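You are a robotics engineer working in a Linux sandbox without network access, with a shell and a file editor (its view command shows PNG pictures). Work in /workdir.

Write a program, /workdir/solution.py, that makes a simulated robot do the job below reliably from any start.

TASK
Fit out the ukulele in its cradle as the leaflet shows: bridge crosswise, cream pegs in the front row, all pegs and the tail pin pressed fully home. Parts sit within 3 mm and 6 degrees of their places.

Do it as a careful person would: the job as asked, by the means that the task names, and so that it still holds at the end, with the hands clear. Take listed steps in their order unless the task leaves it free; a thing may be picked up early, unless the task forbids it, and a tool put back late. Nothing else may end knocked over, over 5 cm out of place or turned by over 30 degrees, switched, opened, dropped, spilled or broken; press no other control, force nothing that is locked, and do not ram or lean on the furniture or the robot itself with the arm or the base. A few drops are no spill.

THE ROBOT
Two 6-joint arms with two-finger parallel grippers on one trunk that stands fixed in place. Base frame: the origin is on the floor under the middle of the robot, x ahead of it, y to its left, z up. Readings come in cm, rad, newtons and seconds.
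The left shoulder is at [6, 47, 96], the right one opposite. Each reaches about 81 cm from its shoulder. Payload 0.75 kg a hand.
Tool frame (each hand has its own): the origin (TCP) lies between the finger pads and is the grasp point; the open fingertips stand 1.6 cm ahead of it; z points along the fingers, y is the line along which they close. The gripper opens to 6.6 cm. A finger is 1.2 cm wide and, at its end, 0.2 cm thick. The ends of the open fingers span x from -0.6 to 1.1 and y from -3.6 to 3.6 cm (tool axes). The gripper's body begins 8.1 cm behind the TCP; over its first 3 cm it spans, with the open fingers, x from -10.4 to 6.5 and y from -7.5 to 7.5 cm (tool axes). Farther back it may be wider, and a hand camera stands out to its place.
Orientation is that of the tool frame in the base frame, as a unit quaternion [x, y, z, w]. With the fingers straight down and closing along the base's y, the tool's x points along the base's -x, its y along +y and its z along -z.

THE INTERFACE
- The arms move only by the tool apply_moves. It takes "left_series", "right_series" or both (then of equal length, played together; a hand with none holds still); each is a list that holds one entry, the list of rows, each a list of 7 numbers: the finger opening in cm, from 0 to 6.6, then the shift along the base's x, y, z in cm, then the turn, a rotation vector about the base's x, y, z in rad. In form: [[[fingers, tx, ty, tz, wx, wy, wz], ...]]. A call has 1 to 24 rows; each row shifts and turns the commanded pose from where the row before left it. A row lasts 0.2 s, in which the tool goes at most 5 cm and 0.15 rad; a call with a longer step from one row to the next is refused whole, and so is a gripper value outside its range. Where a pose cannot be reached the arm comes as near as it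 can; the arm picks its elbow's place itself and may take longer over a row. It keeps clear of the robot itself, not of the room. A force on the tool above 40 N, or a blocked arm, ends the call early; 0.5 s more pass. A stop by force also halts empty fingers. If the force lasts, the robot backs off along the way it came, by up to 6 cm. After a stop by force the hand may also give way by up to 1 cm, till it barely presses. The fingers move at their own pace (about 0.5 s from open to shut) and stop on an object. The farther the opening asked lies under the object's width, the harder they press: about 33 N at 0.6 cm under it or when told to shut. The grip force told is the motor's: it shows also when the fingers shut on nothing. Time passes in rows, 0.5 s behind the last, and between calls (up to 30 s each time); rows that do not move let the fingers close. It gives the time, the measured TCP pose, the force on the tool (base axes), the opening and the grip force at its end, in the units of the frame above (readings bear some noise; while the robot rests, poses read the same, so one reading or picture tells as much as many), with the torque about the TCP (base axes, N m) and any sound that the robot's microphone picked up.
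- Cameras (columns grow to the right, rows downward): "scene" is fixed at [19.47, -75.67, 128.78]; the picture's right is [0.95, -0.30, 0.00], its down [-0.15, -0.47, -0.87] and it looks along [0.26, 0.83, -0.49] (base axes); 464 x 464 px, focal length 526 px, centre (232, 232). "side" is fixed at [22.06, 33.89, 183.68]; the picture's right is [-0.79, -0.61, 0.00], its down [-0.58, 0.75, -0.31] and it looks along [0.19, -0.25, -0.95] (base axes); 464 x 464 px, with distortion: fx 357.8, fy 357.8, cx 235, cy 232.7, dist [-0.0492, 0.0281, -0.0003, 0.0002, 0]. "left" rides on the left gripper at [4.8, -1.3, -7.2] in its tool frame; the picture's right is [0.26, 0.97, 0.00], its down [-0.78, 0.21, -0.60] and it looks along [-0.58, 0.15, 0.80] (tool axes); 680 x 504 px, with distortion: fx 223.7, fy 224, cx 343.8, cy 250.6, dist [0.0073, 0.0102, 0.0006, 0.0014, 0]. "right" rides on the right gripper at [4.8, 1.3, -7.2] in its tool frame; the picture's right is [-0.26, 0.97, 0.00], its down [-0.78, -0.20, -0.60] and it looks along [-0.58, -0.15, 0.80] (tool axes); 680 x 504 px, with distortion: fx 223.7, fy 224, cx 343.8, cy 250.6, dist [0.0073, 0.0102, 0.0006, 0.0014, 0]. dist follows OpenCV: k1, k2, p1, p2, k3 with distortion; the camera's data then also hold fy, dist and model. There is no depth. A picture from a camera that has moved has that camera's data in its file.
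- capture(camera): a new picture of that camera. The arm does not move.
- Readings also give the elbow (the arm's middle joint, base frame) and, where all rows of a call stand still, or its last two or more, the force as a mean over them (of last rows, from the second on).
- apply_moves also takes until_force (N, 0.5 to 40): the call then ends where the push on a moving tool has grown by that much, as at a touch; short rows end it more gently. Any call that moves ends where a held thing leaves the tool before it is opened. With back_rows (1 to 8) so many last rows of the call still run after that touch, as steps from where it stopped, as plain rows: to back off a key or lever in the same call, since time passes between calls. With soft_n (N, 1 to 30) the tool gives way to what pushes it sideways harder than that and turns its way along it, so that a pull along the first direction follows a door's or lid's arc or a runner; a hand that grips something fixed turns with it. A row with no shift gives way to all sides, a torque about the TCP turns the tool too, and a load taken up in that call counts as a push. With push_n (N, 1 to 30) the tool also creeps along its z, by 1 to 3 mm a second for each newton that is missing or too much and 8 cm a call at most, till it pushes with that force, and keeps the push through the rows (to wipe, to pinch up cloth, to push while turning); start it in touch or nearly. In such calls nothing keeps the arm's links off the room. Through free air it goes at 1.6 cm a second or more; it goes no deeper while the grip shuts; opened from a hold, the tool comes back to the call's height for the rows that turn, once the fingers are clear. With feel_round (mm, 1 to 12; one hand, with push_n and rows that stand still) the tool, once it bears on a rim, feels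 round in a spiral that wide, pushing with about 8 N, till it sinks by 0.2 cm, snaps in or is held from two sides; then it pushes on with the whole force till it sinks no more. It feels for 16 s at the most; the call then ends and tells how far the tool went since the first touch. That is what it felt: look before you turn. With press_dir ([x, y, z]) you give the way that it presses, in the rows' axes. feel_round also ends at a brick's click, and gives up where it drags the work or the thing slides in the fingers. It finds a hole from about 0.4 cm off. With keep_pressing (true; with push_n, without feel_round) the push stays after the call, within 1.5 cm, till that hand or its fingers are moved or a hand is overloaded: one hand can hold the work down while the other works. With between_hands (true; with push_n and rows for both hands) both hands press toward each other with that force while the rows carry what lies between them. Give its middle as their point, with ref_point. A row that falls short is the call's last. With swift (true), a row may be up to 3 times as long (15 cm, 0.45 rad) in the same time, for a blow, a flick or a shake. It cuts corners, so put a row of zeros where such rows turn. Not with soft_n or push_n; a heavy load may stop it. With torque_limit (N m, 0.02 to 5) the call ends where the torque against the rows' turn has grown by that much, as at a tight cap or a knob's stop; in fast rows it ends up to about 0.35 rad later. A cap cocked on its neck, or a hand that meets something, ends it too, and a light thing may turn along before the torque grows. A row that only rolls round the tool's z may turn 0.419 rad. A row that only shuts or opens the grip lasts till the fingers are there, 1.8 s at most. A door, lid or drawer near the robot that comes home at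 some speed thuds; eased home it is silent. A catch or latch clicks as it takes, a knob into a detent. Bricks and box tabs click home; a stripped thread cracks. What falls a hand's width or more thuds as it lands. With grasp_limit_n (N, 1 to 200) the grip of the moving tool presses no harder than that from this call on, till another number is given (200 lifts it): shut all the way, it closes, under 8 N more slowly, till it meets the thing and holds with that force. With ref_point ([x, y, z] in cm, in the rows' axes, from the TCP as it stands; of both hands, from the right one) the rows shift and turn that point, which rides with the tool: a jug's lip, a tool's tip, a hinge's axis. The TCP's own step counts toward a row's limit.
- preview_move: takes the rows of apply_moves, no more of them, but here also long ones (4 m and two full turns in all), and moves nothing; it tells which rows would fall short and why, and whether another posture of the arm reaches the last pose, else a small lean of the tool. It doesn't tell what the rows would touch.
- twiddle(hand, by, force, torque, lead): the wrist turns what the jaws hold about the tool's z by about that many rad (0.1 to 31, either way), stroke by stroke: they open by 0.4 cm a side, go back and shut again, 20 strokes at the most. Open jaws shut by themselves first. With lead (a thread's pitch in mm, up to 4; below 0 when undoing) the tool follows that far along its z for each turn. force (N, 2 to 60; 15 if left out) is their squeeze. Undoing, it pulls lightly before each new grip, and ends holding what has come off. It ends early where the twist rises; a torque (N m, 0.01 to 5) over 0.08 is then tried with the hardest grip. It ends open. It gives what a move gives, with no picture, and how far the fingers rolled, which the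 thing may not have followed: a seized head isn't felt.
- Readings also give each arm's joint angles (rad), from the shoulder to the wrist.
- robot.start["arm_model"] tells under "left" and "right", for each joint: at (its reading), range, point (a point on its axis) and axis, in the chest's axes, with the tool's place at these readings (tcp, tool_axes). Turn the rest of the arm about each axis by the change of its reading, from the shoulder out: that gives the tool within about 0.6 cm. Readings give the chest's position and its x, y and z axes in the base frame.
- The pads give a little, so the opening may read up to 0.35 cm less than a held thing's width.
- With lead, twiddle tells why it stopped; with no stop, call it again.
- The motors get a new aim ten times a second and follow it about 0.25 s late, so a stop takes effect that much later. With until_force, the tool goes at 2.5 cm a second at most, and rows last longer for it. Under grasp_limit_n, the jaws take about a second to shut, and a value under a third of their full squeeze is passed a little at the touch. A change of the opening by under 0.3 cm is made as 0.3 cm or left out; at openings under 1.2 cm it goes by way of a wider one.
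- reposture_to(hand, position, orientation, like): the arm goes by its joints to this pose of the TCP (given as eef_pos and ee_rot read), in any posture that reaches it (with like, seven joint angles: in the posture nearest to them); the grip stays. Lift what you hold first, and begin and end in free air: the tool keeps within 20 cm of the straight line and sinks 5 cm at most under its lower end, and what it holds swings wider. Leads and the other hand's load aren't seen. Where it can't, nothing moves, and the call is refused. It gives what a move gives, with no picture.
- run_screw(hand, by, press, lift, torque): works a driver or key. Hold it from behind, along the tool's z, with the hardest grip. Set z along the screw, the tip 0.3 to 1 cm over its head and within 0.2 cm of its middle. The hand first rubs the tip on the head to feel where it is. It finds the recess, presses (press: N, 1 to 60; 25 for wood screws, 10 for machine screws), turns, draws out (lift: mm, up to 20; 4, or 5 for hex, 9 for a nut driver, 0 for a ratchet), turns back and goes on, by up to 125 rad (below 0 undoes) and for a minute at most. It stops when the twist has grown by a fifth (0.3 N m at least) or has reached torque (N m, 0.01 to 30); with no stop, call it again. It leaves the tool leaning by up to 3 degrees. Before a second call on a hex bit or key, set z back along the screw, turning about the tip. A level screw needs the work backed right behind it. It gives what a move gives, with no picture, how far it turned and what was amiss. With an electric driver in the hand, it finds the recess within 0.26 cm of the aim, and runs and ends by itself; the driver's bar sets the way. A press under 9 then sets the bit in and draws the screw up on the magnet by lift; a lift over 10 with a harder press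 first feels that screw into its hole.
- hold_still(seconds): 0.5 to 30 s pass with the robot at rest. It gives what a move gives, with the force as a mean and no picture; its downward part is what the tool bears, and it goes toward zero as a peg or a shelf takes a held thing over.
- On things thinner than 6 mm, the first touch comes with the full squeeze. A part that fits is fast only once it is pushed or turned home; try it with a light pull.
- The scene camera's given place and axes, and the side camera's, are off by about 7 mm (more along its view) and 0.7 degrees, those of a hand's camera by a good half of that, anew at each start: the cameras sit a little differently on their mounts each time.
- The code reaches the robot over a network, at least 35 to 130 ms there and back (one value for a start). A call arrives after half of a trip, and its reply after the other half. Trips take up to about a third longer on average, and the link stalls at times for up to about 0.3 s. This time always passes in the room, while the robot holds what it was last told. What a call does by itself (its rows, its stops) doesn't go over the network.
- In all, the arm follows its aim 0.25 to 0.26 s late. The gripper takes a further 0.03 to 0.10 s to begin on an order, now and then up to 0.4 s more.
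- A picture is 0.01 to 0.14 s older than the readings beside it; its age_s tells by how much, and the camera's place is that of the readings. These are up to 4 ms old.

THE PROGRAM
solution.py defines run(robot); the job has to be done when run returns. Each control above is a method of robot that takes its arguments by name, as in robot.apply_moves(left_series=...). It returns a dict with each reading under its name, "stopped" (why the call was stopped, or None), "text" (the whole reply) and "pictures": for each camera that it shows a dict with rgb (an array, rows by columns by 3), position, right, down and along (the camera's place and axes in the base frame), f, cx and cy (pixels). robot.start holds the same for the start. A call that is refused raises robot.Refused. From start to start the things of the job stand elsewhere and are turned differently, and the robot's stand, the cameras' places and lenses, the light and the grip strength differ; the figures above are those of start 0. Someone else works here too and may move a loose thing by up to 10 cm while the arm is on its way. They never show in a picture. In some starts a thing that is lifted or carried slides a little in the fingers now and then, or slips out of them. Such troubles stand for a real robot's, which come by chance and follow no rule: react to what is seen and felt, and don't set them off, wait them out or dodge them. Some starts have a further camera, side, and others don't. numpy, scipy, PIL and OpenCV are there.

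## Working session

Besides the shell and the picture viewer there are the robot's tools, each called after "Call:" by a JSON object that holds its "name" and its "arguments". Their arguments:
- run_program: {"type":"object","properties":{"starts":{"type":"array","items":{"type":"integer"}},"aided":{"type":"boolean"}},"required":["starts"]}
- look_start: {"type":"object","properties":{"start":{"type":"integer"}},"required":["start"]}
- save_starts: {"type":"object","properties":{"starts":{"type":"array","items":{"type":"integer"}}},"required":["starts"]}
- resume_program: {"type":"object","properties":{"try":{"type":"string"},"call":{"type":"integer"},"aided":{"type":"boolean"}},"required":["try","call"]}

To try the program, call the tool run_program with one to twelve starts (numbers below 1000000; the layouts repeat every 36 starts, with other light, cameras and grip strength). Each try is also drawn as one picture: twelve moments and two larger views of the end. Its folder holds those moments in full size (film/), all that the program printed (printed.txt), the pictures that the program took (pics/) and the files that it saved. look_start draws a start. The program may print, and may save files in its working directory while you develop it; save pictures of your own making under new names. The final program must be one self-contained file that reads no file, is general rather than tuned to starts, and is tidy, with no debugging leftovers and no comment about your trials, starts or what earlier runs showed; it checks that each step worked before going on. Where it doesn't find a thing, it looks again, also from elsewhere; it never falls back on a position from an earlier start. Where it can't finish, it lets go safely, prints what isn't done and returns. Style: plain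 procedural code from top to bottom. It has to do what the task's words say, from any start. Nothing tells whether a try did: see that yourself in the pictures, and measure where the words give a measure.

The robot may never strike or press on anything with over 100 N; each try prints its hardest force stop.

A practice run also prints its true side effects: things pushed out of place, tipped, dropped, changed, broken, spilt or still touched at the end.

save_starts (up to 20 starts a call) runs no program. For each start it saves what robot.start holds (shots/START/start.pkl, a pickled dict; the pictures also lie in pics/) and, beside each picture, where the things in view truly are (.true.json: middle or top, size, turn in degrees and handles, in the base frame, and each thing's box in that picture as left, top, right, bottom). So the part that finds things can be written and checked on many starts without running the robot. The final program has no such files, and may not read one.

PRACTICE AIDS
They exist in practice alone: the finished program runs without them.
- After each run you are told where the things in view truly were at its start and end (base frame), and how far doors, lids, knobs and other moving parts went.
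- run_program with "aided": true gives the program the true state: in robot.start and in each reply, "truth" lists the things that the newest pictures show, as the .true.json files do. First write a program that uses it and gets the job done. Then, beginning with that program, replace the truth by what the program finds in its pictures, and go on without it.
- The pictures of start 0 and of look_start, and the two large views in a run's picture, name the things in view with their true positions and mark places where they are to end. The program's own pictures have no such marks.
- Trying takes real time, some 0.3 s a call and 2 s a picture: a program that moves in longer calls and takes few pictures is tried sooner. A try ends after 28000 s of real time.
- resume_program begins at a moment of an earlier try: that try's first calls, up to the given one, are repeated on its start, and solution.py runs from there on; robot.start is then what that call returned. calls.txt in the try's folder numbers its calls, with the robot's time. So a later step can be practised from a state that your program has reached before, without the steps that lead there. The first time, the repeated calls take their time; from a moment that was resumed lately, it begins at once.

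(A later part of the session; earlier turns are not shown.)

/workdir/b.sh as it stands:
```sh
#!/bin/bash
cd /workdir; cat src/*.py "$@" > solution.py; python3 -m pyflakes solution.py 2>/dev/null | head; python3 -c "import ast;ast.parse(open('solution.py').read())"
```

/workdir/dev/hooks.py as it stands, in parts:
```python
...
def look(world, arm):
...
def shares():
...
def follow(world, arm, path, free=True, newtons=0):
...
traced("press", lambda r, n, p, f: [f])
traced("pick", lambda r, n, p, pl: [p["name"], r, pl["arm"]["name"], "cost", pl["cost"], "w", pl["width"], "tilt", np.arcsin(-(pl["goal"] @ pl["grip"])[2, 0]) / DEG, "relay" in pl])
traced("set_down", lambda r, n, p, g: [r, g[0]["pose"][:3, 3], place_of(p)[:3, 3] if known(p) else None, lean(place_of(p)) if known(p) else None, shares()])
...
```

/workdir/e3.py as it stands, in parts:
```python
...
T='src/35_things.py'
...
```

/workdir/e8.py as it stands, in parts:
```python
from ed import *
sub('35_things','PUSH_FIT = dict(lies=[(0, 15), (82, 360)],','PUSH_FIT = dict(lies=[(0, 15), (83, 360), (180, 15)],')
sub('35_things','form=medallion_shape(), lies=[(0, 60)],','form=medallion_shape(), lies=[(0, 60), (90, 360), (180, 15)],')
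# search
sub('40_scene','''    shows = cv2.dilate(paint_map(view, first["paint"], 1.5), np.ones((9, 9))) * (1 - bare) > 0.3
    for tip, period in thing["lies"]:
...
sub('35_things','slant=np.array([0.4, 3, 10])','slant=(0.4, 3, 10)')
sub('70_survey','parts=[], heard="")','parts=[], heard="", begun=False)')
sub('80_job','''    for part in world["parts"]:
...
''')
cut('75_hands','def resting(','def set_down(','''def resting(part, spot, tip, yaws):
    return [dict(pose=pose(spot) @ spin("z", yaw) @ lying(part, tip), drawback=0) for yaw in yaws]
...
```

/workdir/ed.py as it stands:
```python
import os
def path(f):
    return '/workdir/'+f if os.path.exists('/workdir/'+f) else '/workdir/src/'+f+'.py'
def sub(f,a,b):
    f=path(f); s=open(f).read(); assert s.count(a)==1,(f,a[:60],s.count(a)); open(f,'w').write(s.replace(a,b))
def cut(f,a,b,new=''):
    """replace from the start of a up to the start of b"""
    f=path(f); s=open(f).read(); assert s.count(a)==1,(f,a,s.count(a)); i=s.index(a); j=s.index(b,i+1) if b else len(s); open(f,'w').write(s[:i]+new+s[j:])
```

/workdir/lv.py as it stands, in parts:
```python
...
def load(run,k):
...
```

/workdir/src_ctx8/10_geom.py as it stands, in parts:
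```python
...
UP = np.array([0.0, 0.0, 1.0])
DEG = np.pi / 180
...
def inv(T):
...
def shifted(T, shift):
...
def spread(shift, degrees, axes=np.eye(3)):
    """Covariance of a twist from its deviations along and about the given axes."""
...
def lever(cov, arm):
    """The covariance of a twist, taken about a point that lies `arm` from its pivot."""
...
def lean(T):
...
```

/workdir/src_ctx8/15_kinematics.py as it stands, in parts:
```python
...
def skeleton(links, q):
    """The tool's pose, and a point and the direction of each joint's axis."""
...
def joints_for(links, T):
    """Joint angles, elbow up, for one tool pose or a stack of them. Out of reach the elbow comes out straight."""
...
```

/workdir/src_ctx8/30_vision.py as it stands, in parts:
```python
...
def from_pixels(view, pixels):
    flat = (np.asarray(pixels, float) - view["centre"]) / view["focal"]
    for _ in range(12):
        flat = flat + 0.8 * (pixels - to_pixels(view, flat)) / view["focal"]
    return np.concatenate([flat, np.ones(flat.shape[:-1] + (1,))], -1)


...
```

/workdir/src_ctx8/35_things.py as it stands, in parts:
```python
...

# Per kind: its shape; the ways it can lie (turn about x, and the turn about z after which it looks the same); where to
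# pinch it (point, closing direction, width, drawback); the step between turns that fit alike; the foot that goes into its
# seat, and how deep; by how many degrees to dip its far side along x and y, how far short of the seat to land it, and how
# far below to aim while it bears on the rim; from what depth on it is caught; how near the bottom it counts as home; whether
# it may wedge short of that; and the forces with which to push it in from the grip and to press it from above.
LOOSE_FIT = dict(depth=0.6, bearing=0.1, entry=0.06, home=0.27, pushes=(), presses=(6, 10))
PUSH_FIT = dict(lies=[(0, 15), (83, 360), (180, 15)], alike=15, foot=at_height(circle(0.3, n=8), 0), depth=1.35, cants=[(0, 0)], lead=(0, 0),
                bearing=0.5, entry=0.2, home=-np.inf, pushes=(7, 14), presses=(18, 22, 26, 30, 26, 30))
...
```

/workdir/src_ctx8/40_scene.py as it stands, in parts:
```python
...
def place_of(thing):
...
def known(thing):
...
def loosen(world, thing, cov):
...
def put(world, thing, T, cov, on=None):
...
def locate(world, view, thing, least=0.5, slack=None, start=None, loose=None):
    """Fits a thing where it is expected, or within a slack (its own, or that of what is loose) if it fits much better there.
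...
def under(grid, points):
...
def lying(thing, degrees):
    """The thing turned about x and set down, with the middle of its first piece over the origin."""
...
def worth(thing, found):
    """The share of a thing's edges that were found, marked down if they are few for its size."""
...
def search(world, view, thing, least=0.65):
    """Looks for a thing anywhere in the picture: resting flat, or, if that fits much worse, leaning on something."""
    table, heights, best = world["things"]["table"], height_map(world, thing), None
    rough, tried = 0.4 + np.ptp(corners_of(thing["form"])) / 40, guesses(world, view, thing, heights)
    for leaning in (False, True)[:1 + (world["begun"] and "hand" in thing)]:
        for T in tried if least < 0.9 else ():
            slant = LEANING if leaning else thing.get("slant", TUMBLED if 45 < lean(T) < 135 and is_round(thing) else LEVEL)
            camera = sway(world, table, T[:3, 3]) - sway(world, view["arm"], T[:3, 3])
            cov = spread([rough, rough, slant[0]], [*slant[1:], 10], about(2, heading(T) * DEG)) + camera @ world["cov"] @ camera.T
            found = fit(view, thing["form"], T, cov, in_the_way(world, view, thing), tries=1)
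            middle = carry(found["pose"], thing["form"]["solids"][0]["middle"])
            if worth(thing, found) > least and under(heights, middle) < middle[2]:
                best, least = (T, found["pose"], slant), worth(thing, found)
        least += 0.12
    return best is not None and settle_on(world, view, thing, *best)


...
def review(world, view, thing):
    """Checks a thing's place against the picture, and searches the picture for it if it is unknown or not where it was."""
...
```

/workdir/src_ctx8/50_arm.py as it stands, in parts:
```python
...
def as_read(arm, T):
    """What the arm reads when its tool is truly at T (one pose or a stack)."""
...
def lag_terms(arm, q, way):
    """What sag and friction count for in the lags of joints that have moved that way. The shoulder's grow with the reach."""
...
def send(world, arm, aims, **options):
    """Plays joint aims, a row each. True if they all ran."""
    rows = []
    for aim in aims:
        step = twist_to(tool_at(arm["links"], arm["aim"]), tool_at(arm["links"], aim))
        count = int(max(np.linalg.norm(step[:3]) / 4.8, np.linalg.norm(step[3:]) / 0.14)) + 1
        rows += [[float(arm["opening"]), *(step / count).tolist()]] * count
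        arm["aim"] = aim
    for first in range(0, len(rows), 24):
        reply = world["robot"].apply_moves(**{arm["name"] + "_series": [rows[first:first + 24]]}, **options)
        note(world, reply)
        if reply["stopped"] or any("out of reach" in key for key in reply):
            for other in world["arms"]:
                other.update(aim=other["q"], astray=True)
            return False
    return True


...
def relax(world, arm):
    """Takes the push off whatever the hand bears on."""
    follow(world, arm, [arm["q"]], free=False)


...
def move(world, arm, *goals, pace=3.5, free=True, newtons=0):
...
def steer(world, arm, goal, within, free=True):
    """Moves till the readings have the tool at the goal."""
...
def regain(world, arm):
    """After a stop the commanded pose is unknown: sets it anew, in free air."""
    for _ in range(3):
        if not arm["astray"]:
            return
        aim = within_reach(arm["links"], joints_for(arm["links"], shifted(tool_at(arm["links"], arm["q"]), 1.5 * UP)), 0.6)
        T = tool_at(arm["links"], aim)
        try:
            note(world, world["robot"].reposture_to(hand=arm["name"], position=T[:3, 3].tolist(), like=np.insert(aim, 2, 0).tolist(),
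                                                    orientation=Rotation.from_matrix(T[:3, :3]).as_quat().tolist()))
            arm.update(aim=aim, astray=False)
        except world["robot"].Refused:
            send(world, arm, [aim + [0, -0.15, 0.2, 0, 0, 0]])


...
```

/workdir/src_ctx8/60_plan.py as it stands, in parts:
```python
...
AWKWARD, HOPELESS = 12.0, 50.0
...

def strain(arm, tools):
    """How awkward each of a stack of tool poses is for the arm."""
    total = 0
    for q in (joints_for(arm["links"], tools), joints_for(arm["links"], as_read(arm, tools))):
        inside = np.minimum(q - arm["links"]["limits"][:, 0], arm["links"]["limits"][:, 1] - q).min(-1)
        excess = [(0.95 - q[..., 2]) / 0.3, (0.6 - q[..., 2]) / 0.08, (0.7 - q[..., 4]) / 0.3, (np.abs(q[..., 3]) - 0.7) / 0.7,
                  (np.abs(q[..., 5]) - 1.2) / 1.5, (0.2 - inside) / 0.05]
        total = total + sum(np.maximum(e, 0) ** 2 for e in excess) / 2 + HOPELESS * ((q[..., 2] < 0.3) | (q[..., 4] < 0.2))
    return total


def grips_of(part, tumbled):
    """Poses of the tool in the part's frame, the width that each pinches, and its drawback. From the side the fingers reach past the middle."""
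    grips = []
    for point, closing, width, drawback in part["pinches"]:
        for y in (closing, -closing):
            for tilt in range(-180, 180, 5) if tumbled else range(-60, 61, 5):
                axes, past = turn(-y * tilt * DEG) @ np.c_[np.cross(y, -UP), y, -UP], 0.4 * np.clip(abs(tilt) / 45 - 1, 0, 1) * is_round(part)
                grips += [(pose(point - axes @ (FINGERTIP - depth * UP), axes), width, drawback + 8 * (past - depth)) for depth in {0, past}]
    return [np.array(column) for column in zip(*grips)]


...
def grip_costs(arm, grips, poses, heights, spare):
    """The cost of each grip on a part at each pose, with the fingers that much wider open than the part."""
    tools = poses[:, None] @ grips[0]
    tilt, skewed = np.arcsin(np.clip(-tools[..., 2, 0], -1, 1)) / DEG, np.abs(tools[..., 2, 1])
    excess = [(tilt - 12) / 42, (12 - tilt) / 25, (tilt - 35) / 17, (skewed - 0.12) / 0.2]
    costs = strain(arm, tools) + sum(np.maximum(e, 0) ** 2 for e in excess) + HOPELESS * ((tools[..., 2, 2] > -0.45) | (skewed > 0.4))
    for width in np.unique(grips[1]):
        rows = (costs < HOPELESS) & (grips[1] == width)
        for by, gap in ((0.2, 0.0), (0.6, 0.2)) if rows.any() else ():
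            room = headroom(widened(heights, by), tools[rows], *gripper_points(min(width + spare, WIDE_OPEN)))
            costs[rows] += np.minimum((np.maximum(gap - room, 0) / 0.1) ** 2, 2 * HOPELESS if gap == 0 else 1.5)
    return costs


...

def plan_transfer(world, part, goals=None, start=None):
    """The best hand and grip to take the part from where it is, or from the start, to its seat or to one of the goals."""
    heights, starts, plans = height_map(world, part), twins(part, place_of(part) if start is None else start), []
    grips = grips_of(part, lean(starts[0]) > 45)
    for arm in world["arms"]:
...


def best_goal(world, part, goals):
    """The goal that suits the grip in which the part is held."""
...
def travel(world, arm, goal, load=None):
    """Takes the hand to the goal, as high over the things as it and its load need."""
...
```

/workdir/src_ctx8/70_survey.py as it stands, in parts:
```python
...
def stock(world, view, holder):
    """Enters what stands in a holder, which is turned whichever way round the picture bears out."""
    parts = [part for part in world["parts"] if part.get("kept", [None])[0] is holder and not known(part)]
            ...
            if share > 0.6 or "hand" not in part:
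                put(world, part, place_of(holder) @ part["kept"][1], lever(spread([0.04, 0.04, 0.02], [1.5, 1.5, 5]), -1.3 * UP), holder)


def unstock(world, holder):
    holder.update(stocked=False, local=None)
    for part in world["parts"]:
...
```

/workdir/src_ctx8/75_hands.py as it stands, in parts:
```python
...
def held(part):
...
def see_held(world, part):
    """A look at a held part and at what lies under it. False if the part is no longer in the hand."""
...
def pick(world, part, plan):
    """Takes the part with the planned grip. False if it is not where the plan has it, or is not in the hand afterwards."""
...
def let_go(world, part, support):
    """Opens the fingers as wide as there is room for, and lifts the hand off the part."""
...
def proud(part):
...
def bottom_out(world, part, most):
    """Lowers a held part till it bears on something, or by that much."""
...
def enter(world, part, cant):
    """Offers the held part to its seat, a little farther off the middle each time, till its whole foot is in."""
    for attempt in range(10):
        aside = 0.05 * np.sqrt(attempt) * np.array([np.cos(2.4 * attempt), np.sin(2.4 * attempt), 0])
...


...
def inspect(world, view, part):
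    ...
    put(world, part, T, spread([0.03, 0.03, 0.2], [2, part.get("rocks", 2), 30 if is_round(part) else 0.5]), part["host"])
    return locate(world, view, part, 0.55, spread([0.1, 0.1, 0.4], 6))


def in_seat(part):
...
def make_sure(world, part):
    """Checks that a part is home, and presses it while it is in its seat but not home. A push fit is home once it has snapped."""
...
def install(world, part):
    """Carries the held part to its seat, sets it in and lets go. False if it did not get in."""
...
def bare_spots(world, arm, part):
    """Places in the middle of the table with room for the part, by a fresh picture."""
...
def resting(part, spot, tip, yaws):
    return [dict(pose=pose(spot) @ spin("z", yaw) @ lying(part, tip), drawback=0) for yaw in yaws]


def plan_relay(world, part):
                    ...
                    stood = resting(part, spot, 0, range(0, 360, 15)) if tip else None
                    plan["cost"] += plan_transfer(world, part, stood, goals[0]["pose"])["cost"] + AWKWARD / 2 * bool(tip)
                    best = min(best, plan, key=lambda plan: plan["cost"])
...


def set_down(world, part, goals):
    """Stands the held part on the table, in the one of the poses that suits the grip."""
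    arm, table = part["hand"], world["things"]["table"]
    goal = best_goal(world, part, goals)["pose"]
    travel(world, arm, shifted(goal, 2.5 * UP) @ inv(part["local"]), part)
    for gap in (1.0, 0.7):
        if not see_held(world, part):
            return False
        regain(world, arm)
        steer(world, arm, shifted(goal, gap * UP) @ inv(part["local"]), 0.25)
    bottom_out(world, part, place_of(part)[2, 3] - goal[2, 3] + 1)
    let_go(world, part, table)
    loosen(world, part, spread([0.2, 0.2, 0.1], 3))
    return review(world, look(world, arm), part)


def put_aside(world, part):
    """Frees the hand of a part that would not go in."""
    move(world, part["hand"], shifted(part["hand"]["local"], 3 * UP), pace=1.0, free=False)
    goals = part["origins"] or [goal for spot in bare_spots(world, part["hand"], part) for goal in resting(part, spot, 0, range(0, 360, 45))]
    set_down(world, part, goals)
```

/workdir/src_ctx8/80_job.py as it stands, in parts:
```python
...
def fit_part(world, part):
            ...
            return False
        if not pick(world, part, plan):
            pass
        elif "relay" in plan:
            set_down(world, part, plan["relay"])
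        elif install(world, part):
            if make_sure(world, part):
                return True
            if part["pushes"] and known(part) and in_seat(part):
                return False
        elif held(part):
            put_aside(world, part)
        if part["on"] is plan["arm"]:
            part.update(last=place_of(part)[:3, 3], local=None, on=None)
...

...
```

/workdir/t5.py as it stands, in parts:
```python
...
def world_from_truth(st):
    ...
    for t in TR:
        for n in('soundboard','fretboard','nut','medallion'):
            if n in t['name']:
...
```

```bash
cd /workdir && python3 t5.py 0 1 2 3 5 15 27 29 > /tmp/plan_before.txt; cat > e9.py <<'EOF'
from ed import *
sub('50_arm','''                other.update(aim=other["q"], astray=True)''','''                other.update(aim=other["q"] + (lag_terms(other, other["q"], [0, -0.7, -0.7, 0, 0, 0]) * other["lags"]).sum(1), astray=True)''')
sub('50_arm','''    follow(world, arm, [arm["q"]], free=False)''','''    if not arm["astray"]:
        follow(world, arm, [arm["q"]], free=False)''')
sub('75_hands','''    return locate(world, view, part, 0.55, spread([0.1, 0.1, 0.4], 6))''','''    return locate(world, view, part, 0.55, spread([0.1, 0.1, 0.4], 6)) and proud(part) > -0.2''')
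sub('40_scene','''            if worth(thing, found) > least and under(heights, middle) < middle[2]:
                best, least = (T, found["pose"], slant), worth(thing, found)''','''            score = worth(thing, found) - 0.25 * (lean(T) > 135)
            if score > least and under(heights, middle) < middle[2]:
                best, least = (T, found["pose"], slant), score''')
sub('40_scene','''resting flat, or, if that fits much worse, leaning on something."""''','''resting flat, or, if that fits much worse, leaning on something or on its head."""''')
sub('70_survey','''lever(spread([0.04, 0.04, 0.02], [1.5, 1.5, 5]), -1.3 * UP), holder)
''','''lever(spread([0.04, 0.04, 0.02], [1.5, 1.5, 5]), -1.3 * UP), holder)
        for part, share in zip(parts, shares[best]):
            if "hand" in part:
                search(world, view, part, max(0.65, share + 0.1))
''')
sub('70_survey','''whichever way round the picture bears out."""''','''whichever way round the picture bears out. A part that was taken out may lie elsewhere."""''')
cut('60_plan','def strain','def grips_of','''def strain(arm, tools):
    """How awkward each of a stack of tool poses is for the arm."""
    wrist = tools[..., 0, 3] - arm["links"]["hand"] * tools[..., 0, 2]
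    total = np.maximum((23 - wrist) / 1.5, 0) ** 2 + HOPELESS * (wrist < 19)
    for q in (joints_for(arm["links"], tools), joints_for(arm["links"], as_read(arm, tools))):
        inside = np.minimum(q - arm["links"]["limits"][:, 0], arm["links"]["limits"][:, 1] - q).min(-1)
        excess = [(0.95 - q[..., 2]) / 0.3, (0.6 - q[..., 2]) / 0.08, (0.7 - q[..., 4]) / 0.3, (0.5 - q[..., 4]) / 0.08, (np.abs(q[..., 3]) - 0.7) / 0.7,
                  (np.abs(q[..., 3]) - 1.3) / 0.1, (np.abs(q[..., 5]) - 1.2) / 1.5, (0.2 - inside) / 0.05]
        total = total + sum(np.maximum(e, 0) ** 2 for e in excess) / 2 + HOPELESS * ((q[..., 2] < 0.3) | (q[..., 4] < 0.2))
    return total


''')
sub('60_plan','''(tilt - 35) / 17, (skewed''','''(tilt - 35) / 17, (-20 - tilt) / 3, (skewed''')
cut('75_hands','def set_down','def put_aside','''def set_down(world, part, goals):
    """Stands the held part on the table, in the one of the poses that suits the grip. Keeps hold of it if the hand can't get there."""
    arm, table = part["hand"], world["things"]["table"]
    goal = best_goal(world, part, goals)["pose"]
    travel(world, arm, shifted(goal, 2.5 * UP) @ inv(part["local"]), part)
    for gap in (1.0, 0.7):
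        if not see_held(world, part):
            return False
        regain(world, arm)
        steer(world, arm, shifted(goal, gap * UP) @ inv(part["local"]), 0.25)
    bottom_out(world, part, place_of(part)[2, 3] - goal[2, 3] + 1.8)
    if place_of(part)[2, 3] > goal[2, 3] + 2:
        return False
    let_go(world, part, table)
    loosen(world, part, spread([0.2, 0.2, 0.1], 3))
    return review(world, look(world, arm), part)


''')
cut('75_hands','def put_aside',None,'''def put_aside(world, part):
    """Frees the hand of a part that did not get to its place: puts it back where it stood, or else wherever there is room."""
    move(world, part["hand"], shifted(part["hand"]["local"], 3 * UP), pace=1.0, free=False)
    if part["origins"]:
        set_down(world, part, part["origins"])
    if held(part):
        spots = bare_spots(world, part["hand"], part)
        set_down(world, part, [goal for spot in spots for tip, _ in part["lies"][:2] for goal in resting(part, spot, tip, range(0, 360, 45))])


''')
sub('75_hands','''lying(part, tip), drawback=0)''','''lying(part, tip), drawback=AWKWARD * bool(tip))''')
sub('75_hands','''["cost"] + AWKWARD / 2 * bool(tip)''','''["cost"]''')
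sub('75_hands','''drawback=AWKWARD * bool(tip))''','''drawback=AWKWARD / 2 * bool(tip))''')
sub('80_job','''        if not pick(world, part, plan):
            pass
        elif "relay" in plan:
            set_down(world, part, plan["relay"])
        elif install(world, part):
            if make_sure(world, part):
                return True
            if part["pushes"] and known(part) and in_seat(part):
                return False
        elif held(part):
            put_aside(world, part)
''','''        picked = pick(world, part, plan)
        if picked and "relay" in plan:
            set_down(world, part, plan["relay"])
        elif picked and install(world, part):
            if make_sure(world, part):
                return True
            if part["pushes"] and known(part) and in_seat(part):
                return False
        if picked and held(part):
            put_aside(world, part)
''')
sub('80_job','range(10)','range(12)')
cut('35_things','# Per kind','LOOSE_FIT =','''# Per kind: its shape; the ways it can lie (turn about x, and the turn about z after which it looks the same); where to
# pinch it (point, closing direction, width, drawback); the step between turns that fit alike; the foot that goes into its
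# seat, and how deep; by how many degrees to dip its far side along x and y, how far short of the seat to land it, and how
# far below to aim while it bears on the rim; from what depth on it is caught; how near the bottom it counts as home; by how
# many degrees it may rock in its slot; where to look at its seat from; and the forces with which to push it in from the
# grip and to press it from above.
''')
EOF
python3 e9.py && ./b.sh dev/hooks.py && python3 t5.py 0 1 2 3 5 15 27 29 > /tmp/plan_after.txt; cat /tmp/plan_before.txt; diff /tmp/plan_before.txt /tmp/plan_after.txt | grep '^>'
```

```text
0: sou l0.0/13w1.8  fre l11.1/34  nut l167.5/1w0.8  sad l1.9/11w0.4  tai r169.4/5  med l1.1/29  med l0.2/14  bla r0.4/30  bla r0.2/25  bla r0.1/20  bla r0.1/20  cre r0.1/20  cre r0.0/15  cre r0.0/10  cre r0.0/10   2.9
1: sou l1.0/23w1.8  fre l7.1/34  nut l167.4/6w0.8  sad l1.9/11w0.4  tai r169.5/5  med l0.8/29  med l0.3/14  bla r0.4/30  bla r0.2/25  bla r0.1/20  bla r0.1/20  cre r0.1/20  cre r0.0/15  cre r0.0/10  cre r0.0/10   2.8
2: sou l0.2/13w1.8  fre l7.3/34  nut l167.5/1w0.8  sad l1.9/11w0.4  tai r169.5/5  med l1.0/29  med l0.3/14  bla r0.4/30  bla r0.2/25  bla r0.1/20  bla r0.1/20  cre r0.1/20  cre r0.0/15  cre r0.0/10  cre r0.0/10   2.8
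3: sou l2.2/23w1.8  fre r0.4/10  nut l168.5/6w0.8  sad l1.8/31w0.4  tai r167.3/5  med r2.2/39  med l0.9/29  bla r0.0/10  bla r0.0/10  bla r0.1/10  bla r0.1/10  cre r0.1/10  cre r0.2/10  cre r0.2/10  cre r0.3/10   3.5
5: sou l1.5/23w1.8  fre r0.3/10  nut l168.8/1w0.8  sad l1.8/31w0.4  tai r167.4/5  med l4.5/44  med r0.5/24  bla r0.0/10  bla r0.0/10  bla r0.1/10  bla r0.1/10  cre r0.1/10  cre r0.2/10  cre r0.2/10  cre r0.3/10   3.4
15: sou l1.6/28w1.8  fre r0.7/5  nut r0.3/11w0.8  sad l1.8/31w0.4  tai r8.0/50  med r0.1/19  med l1.0/29  bla r0.2/10  bla r0.2/10  bla r0.2/10  bla r0.2/10  cre r0.4/10  cre r0.4/10  cre r0.5/10  cre r0.5/10   3.9
27: sou l0.1/18w1.8  fre r6.3/25  nut l168.1/6w0.8  sad l3.6/16w0.4  tai r168.8/5  med l1.5/34  med l0.6/24  bla r0.2/20  bla r0.1/20  bla r0.0/15  bla r0.0/15  cre r0.0/15  cre r0.0/10  cre r0.0/10  cre r0.1/10   2.9
29: sou l0.1/18w1.8  fre r0.6/25  nut l168.3/1w0.8  sad l1.6/24w4.4  tai r167.9/5  med l1.3/34  med l0.5/19  bla r0.0/10  bla r0.0/10  bla r0.0/10  bla r0.1/10  cre r0.1/10  cre r0.1/10  cre r0.2/10  cre r0.2/10   3.6
> 0: sou l0.0/13w1.8  fre l12.7/34  nut l167.5/1w0.8  sad l2.1/29w4.4  tai r169.4/5  med l1.1/29  med l0.2/14  bla r0.4/30  bla r0.2/25  bla r0.1/20  bla r0.1/20  cre r0.1/20  cre r0.0/15  cre r0.0/10  cre r0.0/10   2.2
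> 1: sou l1.0/23w1.8  fre l7.1/34  nut l167.4/6w0.8  sad l2.1/29w4.4  tai r169.5/5  med l0.8/29  med l0.3/14  bla r0.4/30  bla r0.2/25  bla r0.1/20  bla r0.1/20  cre r0.1/20  cre r0.0/15  cre r0.0/10  cre r0.0/10   2.2
> 2: sou l0.2/13w1.8  fre l7.3/34  nut l167.5/1w0.8  sad l2.1/29w4.4  tai r169.5/5  med l1.0/29  med l0.3/14  bla r0.4/30  bla r0.2/25  bla r0.1/20  bla r0.1/20  cre r0.1/20  cre r0.0/15  cre r0.0/10  cre r0.0/10   2.2
> 3: sou l3.4/38w5.4  fre r0.4/10  nut l168.5/6w0.8  sad l1.8/31w0.4  tai r167.3/5  med r2.2/39  med l0.9/29  bla r0.0/10  bla r0.0/10  bla r0.1/10  bla r0.1/10  cre r0.1/10  cre r0.2/10  cre r0.2/10  cre r0.3/10   2.8
> 5: sou l2.6/23w1.8  fre r0.3/10  nut l168.8/1w0.8  sad l1.8/31w0.4  tai r167.4/5  med l4.7/44  med r0.5/24  bla r0.0/10  bla r0.0/10  bla r0.1/10  bla r0.1/10  cre r0.1/10  cre r0.2/10  cre r0.2/10  cre r0.3/10   2.7
> 15: sou l1.6/28w1.8  fre r0.7/5  nut r0.3/11w0.8  sad l1.8/31w0.4  tai r9.1/45  med r0.1/19  med l1.0/29  bla r0.2/10  bla r0.2/10  bla r0.2/10  bla r0.2/10  cre r0.4/10  cre r0.4/10  cre r0.5/10  cre r0.5/10   3.0
> 27: sou l0.1/18w1.8  fre r6.8/25  nut l168.1/6w0.8  sad l4.1/-16w0.4  tai r168.8/5  med l1.5/34  med l0.6/24  bla r0.2/20  bla r0.1/20  bla r0.0/15  bla r0.0/15  cre r0.0/15  cre r0.0/10  cre r0.0/10  cre r0.1/10   2.3
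> 29: sou l0.1/18w1.8  fre r0.6/25  nut l168.3/1w0.8  sad l1.6/24w4.4  tai r167.9/5  med l1.3/34  med l0.5/19  bla r0.0/10  bla r0.0/10  bla r0.0/10  bla r0.1/10  cre r0.1/10  cre r0.1/10  cre r0.2/10  cre r0.2/10   2.8
```

```bash
cd /workdir && grep -h "meet the robot" runs/0{18,19,20}_start*/log.txt | cut -c1-200 | head -5; grep -l "meet the robot" runs/0{18,19,20}_start*/log.txt; cat eng.py | head -30; cat > t28.py <<'EOF'
from eng import *
import glob
for d in sorted(glob.glob('runs/01[89]_start*')+glob.glob('runs/020_start*')):
    M=pickle.load(open(d+'/moves.pkl','rb'))
    low=[]
    for m in M:
        W=np.array([skeleton(m['links'],q)[1][3] for q in m['path']])
        k=W[:,0].argmin()
        if W[k,0]<22: low.append((m['hand'][0],*W[k].round(0).astype(int).tolist(),m['ran']))
    print(d[5:],sorted(set(low),key=lambda t:t[1])[:4], [l for l in low if not l[-1]][:3])
EOF
python3 t28.py
```

```text
10 call 46 apply_moves {'right hand out of reach, approached as far as the arm can': "row 7 (row 7: the arm would meet the robot's body; short by 1.0 cm and 0.0 rad)"}
11 call 49 apply_moves {'right hand out of reach, approached as far as the arm can': "row 4 (row 4: the arm would meet the robot's body; short by 1.3 cm and 0.017 rad)"}
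12 call 51 apply_moves {'right hand out of reach, approached as far as the arm can': "row 3 (row 3: the arm would meet the robot's body; short by 0.4 cm and 0.0 rad)"}
13 call 68 apply_moves {'right hand out of reach, approached as far as the arm can': "row 7 (row 7: the arm would meet the robot's body; short by 1.1 cm and 0.0 rad)"}
14 call 71 apply_moves {'right hand out of reach, approached as far as the arm can': "row 4 (row 4: the arm would meet the robot's body; short by 1.7 cm and 0.017 rad)"}
runs/020_start15/log.txt
runs/020_start3/log.txt
import sys,glob,time; sys.path.insert(0,'/workdir')
for _f in sorted(glob.glob('/workdir/src/[0-7]*.py')): exec(compile(open(_f).read(),_f,'exec'))
from dv import *
np.set_printoptions(precision=3,suppress=True,linewidth=170)
def vw(p):
    v=read_picture(p); R,t=camof(p); u,_,w=np.linalg.svd(R); v['pose']=pose(t,u@w); return v
def draw(v,placed,others=(),sc=2,reach=2,im=None,gamma=1):
    if im is None: im=cv2.resize((255*(v["rgb"]/255)**gamma).clip(0,255).astype(np.uint8),None,fx=sc,fy=sc,interpolation=cv2.INTER_CUBIC)
    s=edge_samples(v,placed,others,step=max(1.2,5/sc))
    if len(s['pixels']):
        o,q=find_edges(v,s,reach)
        for p,oo,qq in zip(s['pixels'],o,q):
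            c=(0,255,255) if qq>0.25 and abs(oo)<1 else (255,0,255)
            cv2.circle(im,tuple(int(x) for x in np.round(((p+0.5)*sc-0.5)*16)),10,c,-1,cv2.LINE_AA,4)
    return im
def cropat(v,im,P,r,sc,size=400):
    c=(project(v,np.array(P,float))*sc).astype(int); R=int(r*sc); c=np.clip(c,0,[im.shape[1],im.shape[0]])
    im=np.pad(im,((R,R),(R,R),(0,0))); return cv2.resize(im[c[1]:c[1]+2*R,c[0]:c[0]+2*R][::-1,::-1],(size,size),interpolation=cv2.INTER_AREA)
def ortho2(v,xr,yr,z,s,T=np.eye(4)):
    ys=np.arange(yr[1],yr[0],-1/s); xs=np.arange(xr[1],xr[0],-1/s)
    Y,X=np.meshgrid(ys,xs); P=carry(T,np.stack([X,Y,0*X+z],-1)); uv=project(v,P).astype(np.float32)
    uv[carry(inv(v['pose']),P)[...,2]<0.5]=-9
    return cv2.remap(v['rgb'],uv,None,cv2.INTER_CUBIC).clip(0,255).astype(np.uint8)
from scipy.spatial import cKDTree
def ba(build,P,free,items,reaches=(4,3,2,2),psig=0.5,say=True,eps=0.02):
    """items: list of dict(view, T, cov, others, [tie]); build(P)->shape (or build(P,item)). Refines P and each T."""
    P=dict(P); P0=dict(P); n=len(free)
    for it in items: it.setdefault('T0',it['T'].copy())
    for reach in reaches:
        H=np.eye(n)/psig**2; g=np.array([(P0[k]-P[k])/psig**2 for k in free]); keep=[]; res=[]
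018_start0 [] []
018_start29 [] []
018_start5 [] []
018_start8 [] []
019_start1 [] []
019_start10 [] []
019_start11 [] []
019_start2 [] []
019_start4 [] []
019_start6 [] []
019_start7 [] []
019_start9 [] []
020_start0 [('r', 20, 0, 87, True), ('r', 20, 0, 89, True), ('r', 20, 0, 101, True), ('r', 20, 0, 88, True)] []
020_start15 [('r', 17, 2, 108, True), ('r', 17, 1, 102, True), ('r', 17, 3, 108, True), ('r', 17, 2, 99, True)] [('r', 17, 2, 106, False), ('r', 17, 2, 98, False), ('r', 17, 2, 97, False)]
020_start3 [('l', 12, -4, 91, True), ('l', 12, -3, 91, False), ('l', 12, -4, 103, True), ('l', 12, -3, 90, False)] [('r', 16, 2, 89, False), ('r', 16, 2, 88, False), ('r', 18, -14, 89, False)]
020_start5 [] []
```

```bash
cd /workdir && cat > t29.py <<'EOF'
from t5 import *
import t5
new=strain
src=open('src_ctx8/60_plan.py').read(); g=dict(vars(sys.modules['eng'])); exec(src,g)
for st,name in ((0,'saddle'),(3,'soundboard'),(0,'fretboard'),(27,'saddle')):
    world=world_from_truth(st)
    for p in world['parts']:
        if p['name']==name:
            for f in (g['plan_transfer'],plan_transfer):
                pl=f(world,p)
                print(st,name,round(pl['cost'],1),pl['width'],[(joints_for(pl['arm']['links'],T@pl['grip']).round(2).tolist(),int(np.arcsin(-(T@pl['grip'])[2,0])/DEG)) for T in (pl['start'],pl['goal'])])
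            break
        put(world,p,place_of(p['host'])@p['seat'],spread(.1,.1),p['host'])
EOF
python3 t29.py
```

```text
0 saddle 1.9 0.4 [([0.11, 0.37, 2.19, -0.09, 0.32, 0.19], 14), ([0.48, 0.99, 0.8, -0.2, 1.23, 0.52], 11)]
0 saddle 2.1 4.4 [([-0.22, 0.58, 1.94, 0.77, 0.94, -2.36], 35), ([0.25, 1.04, 0.78, 0.53, 1.29, -1.44], 28)]
3 soundboard 2.2 1.8 [([0.19, 0.62, 1.79, 0.24, 0.31, -0.39], 25), ([0.76, 1.04, 0.78, -0.34, 1.07, 0.89], 23)]
3 soundboard 3.4 5.4 [([0.49, 0.89, 1.33, -0.77, 1.15, 2.11], 40), ([0.48, 1.03, 0.89, 0.71, 1.03, -1.4], 38)]
0 fretboard 11.1 4.2 [([0.52, 0.67, 1.82, 1.35, 0.41, -2.4], 33), ([0.46, 1.06, 0.81, 0.6, 0.92, -1.46], 34)]
0 fretboard 12.7 4.2 [([0.52, 0.67, 1.82, 1.35, 0.41, -2.4], 33), ([0.46, 1.06, 0.81, 0.6, 0.92, -1.46], 34)]
27 saddle 3.6 0.4 [([0.27, 0.37, 2.22, -0.42, 0.23, 0.66], 19), ([0.57, 1.05, 0.69, -0.26, 1.22, 0.62], 16)]
27 saddle 4.1 0.4 [([0.18, 0.69, 1.59, 0.07, 1.21, 0.15], -19), ([0.58, 1.02, 0.76, -0.26, 1.18, -2.5], -16)]
```

```bash
cd /workdir && python3 - <<'EOF'
from ed import *
sub('60_plan','''(0.7 - q[..., 4]) / 0.3, (0.5 - q[..., 4]) / 0.08, (np.abs(q[..., 3]) - 0.7) / 0.7,
                  (np.abs(q[..., 3]) - 1.3) / 0.1,''','''(0.7 - q[..., 4]) / 0.3, (0.3 - q[..., 4]) / 0.04, (np.abs(q[..., 3]) - 0.7) / 0.7,
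                  (np.abs(q[..., 3]) - 1.4) / 0.1,''')
EOF
./b.sh dev/hooks.py && python3 t5.py 0 1 2 3 5 15 27 29 > /tmp/plan_after.txt; diff /tmp/plan_before.txt /tmp/plan_after.txt | grep '^>' | cut -c1-120
```

```text
> 0: sou l0.0/13w1.8  fre l11.1/34  nut l167.5/1w0.8  sad l1.9/11w0.4  tai r169.4/5  med l1.1/29  med l0.2/14  bla r0.4/
> 1: sou l1.0/23w1.8  fre l7.1/34  nut l167.4/6w0.8  sad l1.9/11w0.4  tai r169.5/5  med l0.8/29  med l0.3/14  bla r0.4/3
> 2: sou l0.2/13w1.8  fre l7.3/34  nut l167.5/1w0.8  sad l1.9/11w0.4  tai r169.5/5  med l1.0/29  med l0.3/14  bla r0.4/3
> 3: sou l2.2/23w1.8  fre r0.4/10  nut l168.5/6w0.8  sad l1.8/31w0.4  tai r167.3/5  med r2.2/39  med l0.9/29  bla r0.0/1
> 5: sou l1.5/23w1.8  fre r0.3/10  nut l168.8/1w0.8  sad l1.8/31w0.4  tai r167.4/5  med l4.5/44  med r0.5/24  bla r0.0/1
> 15: sou l1.6/28w1.8  fre r0.7/5  nut r0.3/11w0.8  sad l1.8/31w0.4  tai r8.0/50  med r0.1/19  med l1.0/29  bla r0.2/10 
> 27: sou l0.1/18w1.8  fre r6.3/25  nut l168.1/6w0.8  sad l4.1/-16w0.4  tai r168.8/5  med l1.5/34  med l0.6/24  bla r0.2
> 29: sou l0.1/18w1.8  fre r0.6/25  nut l168.3/1w0.8  sad l1.6/24w4.4  tai r167.9/5  med l1.3/34  med l0.5/19  bla r0.0/
```

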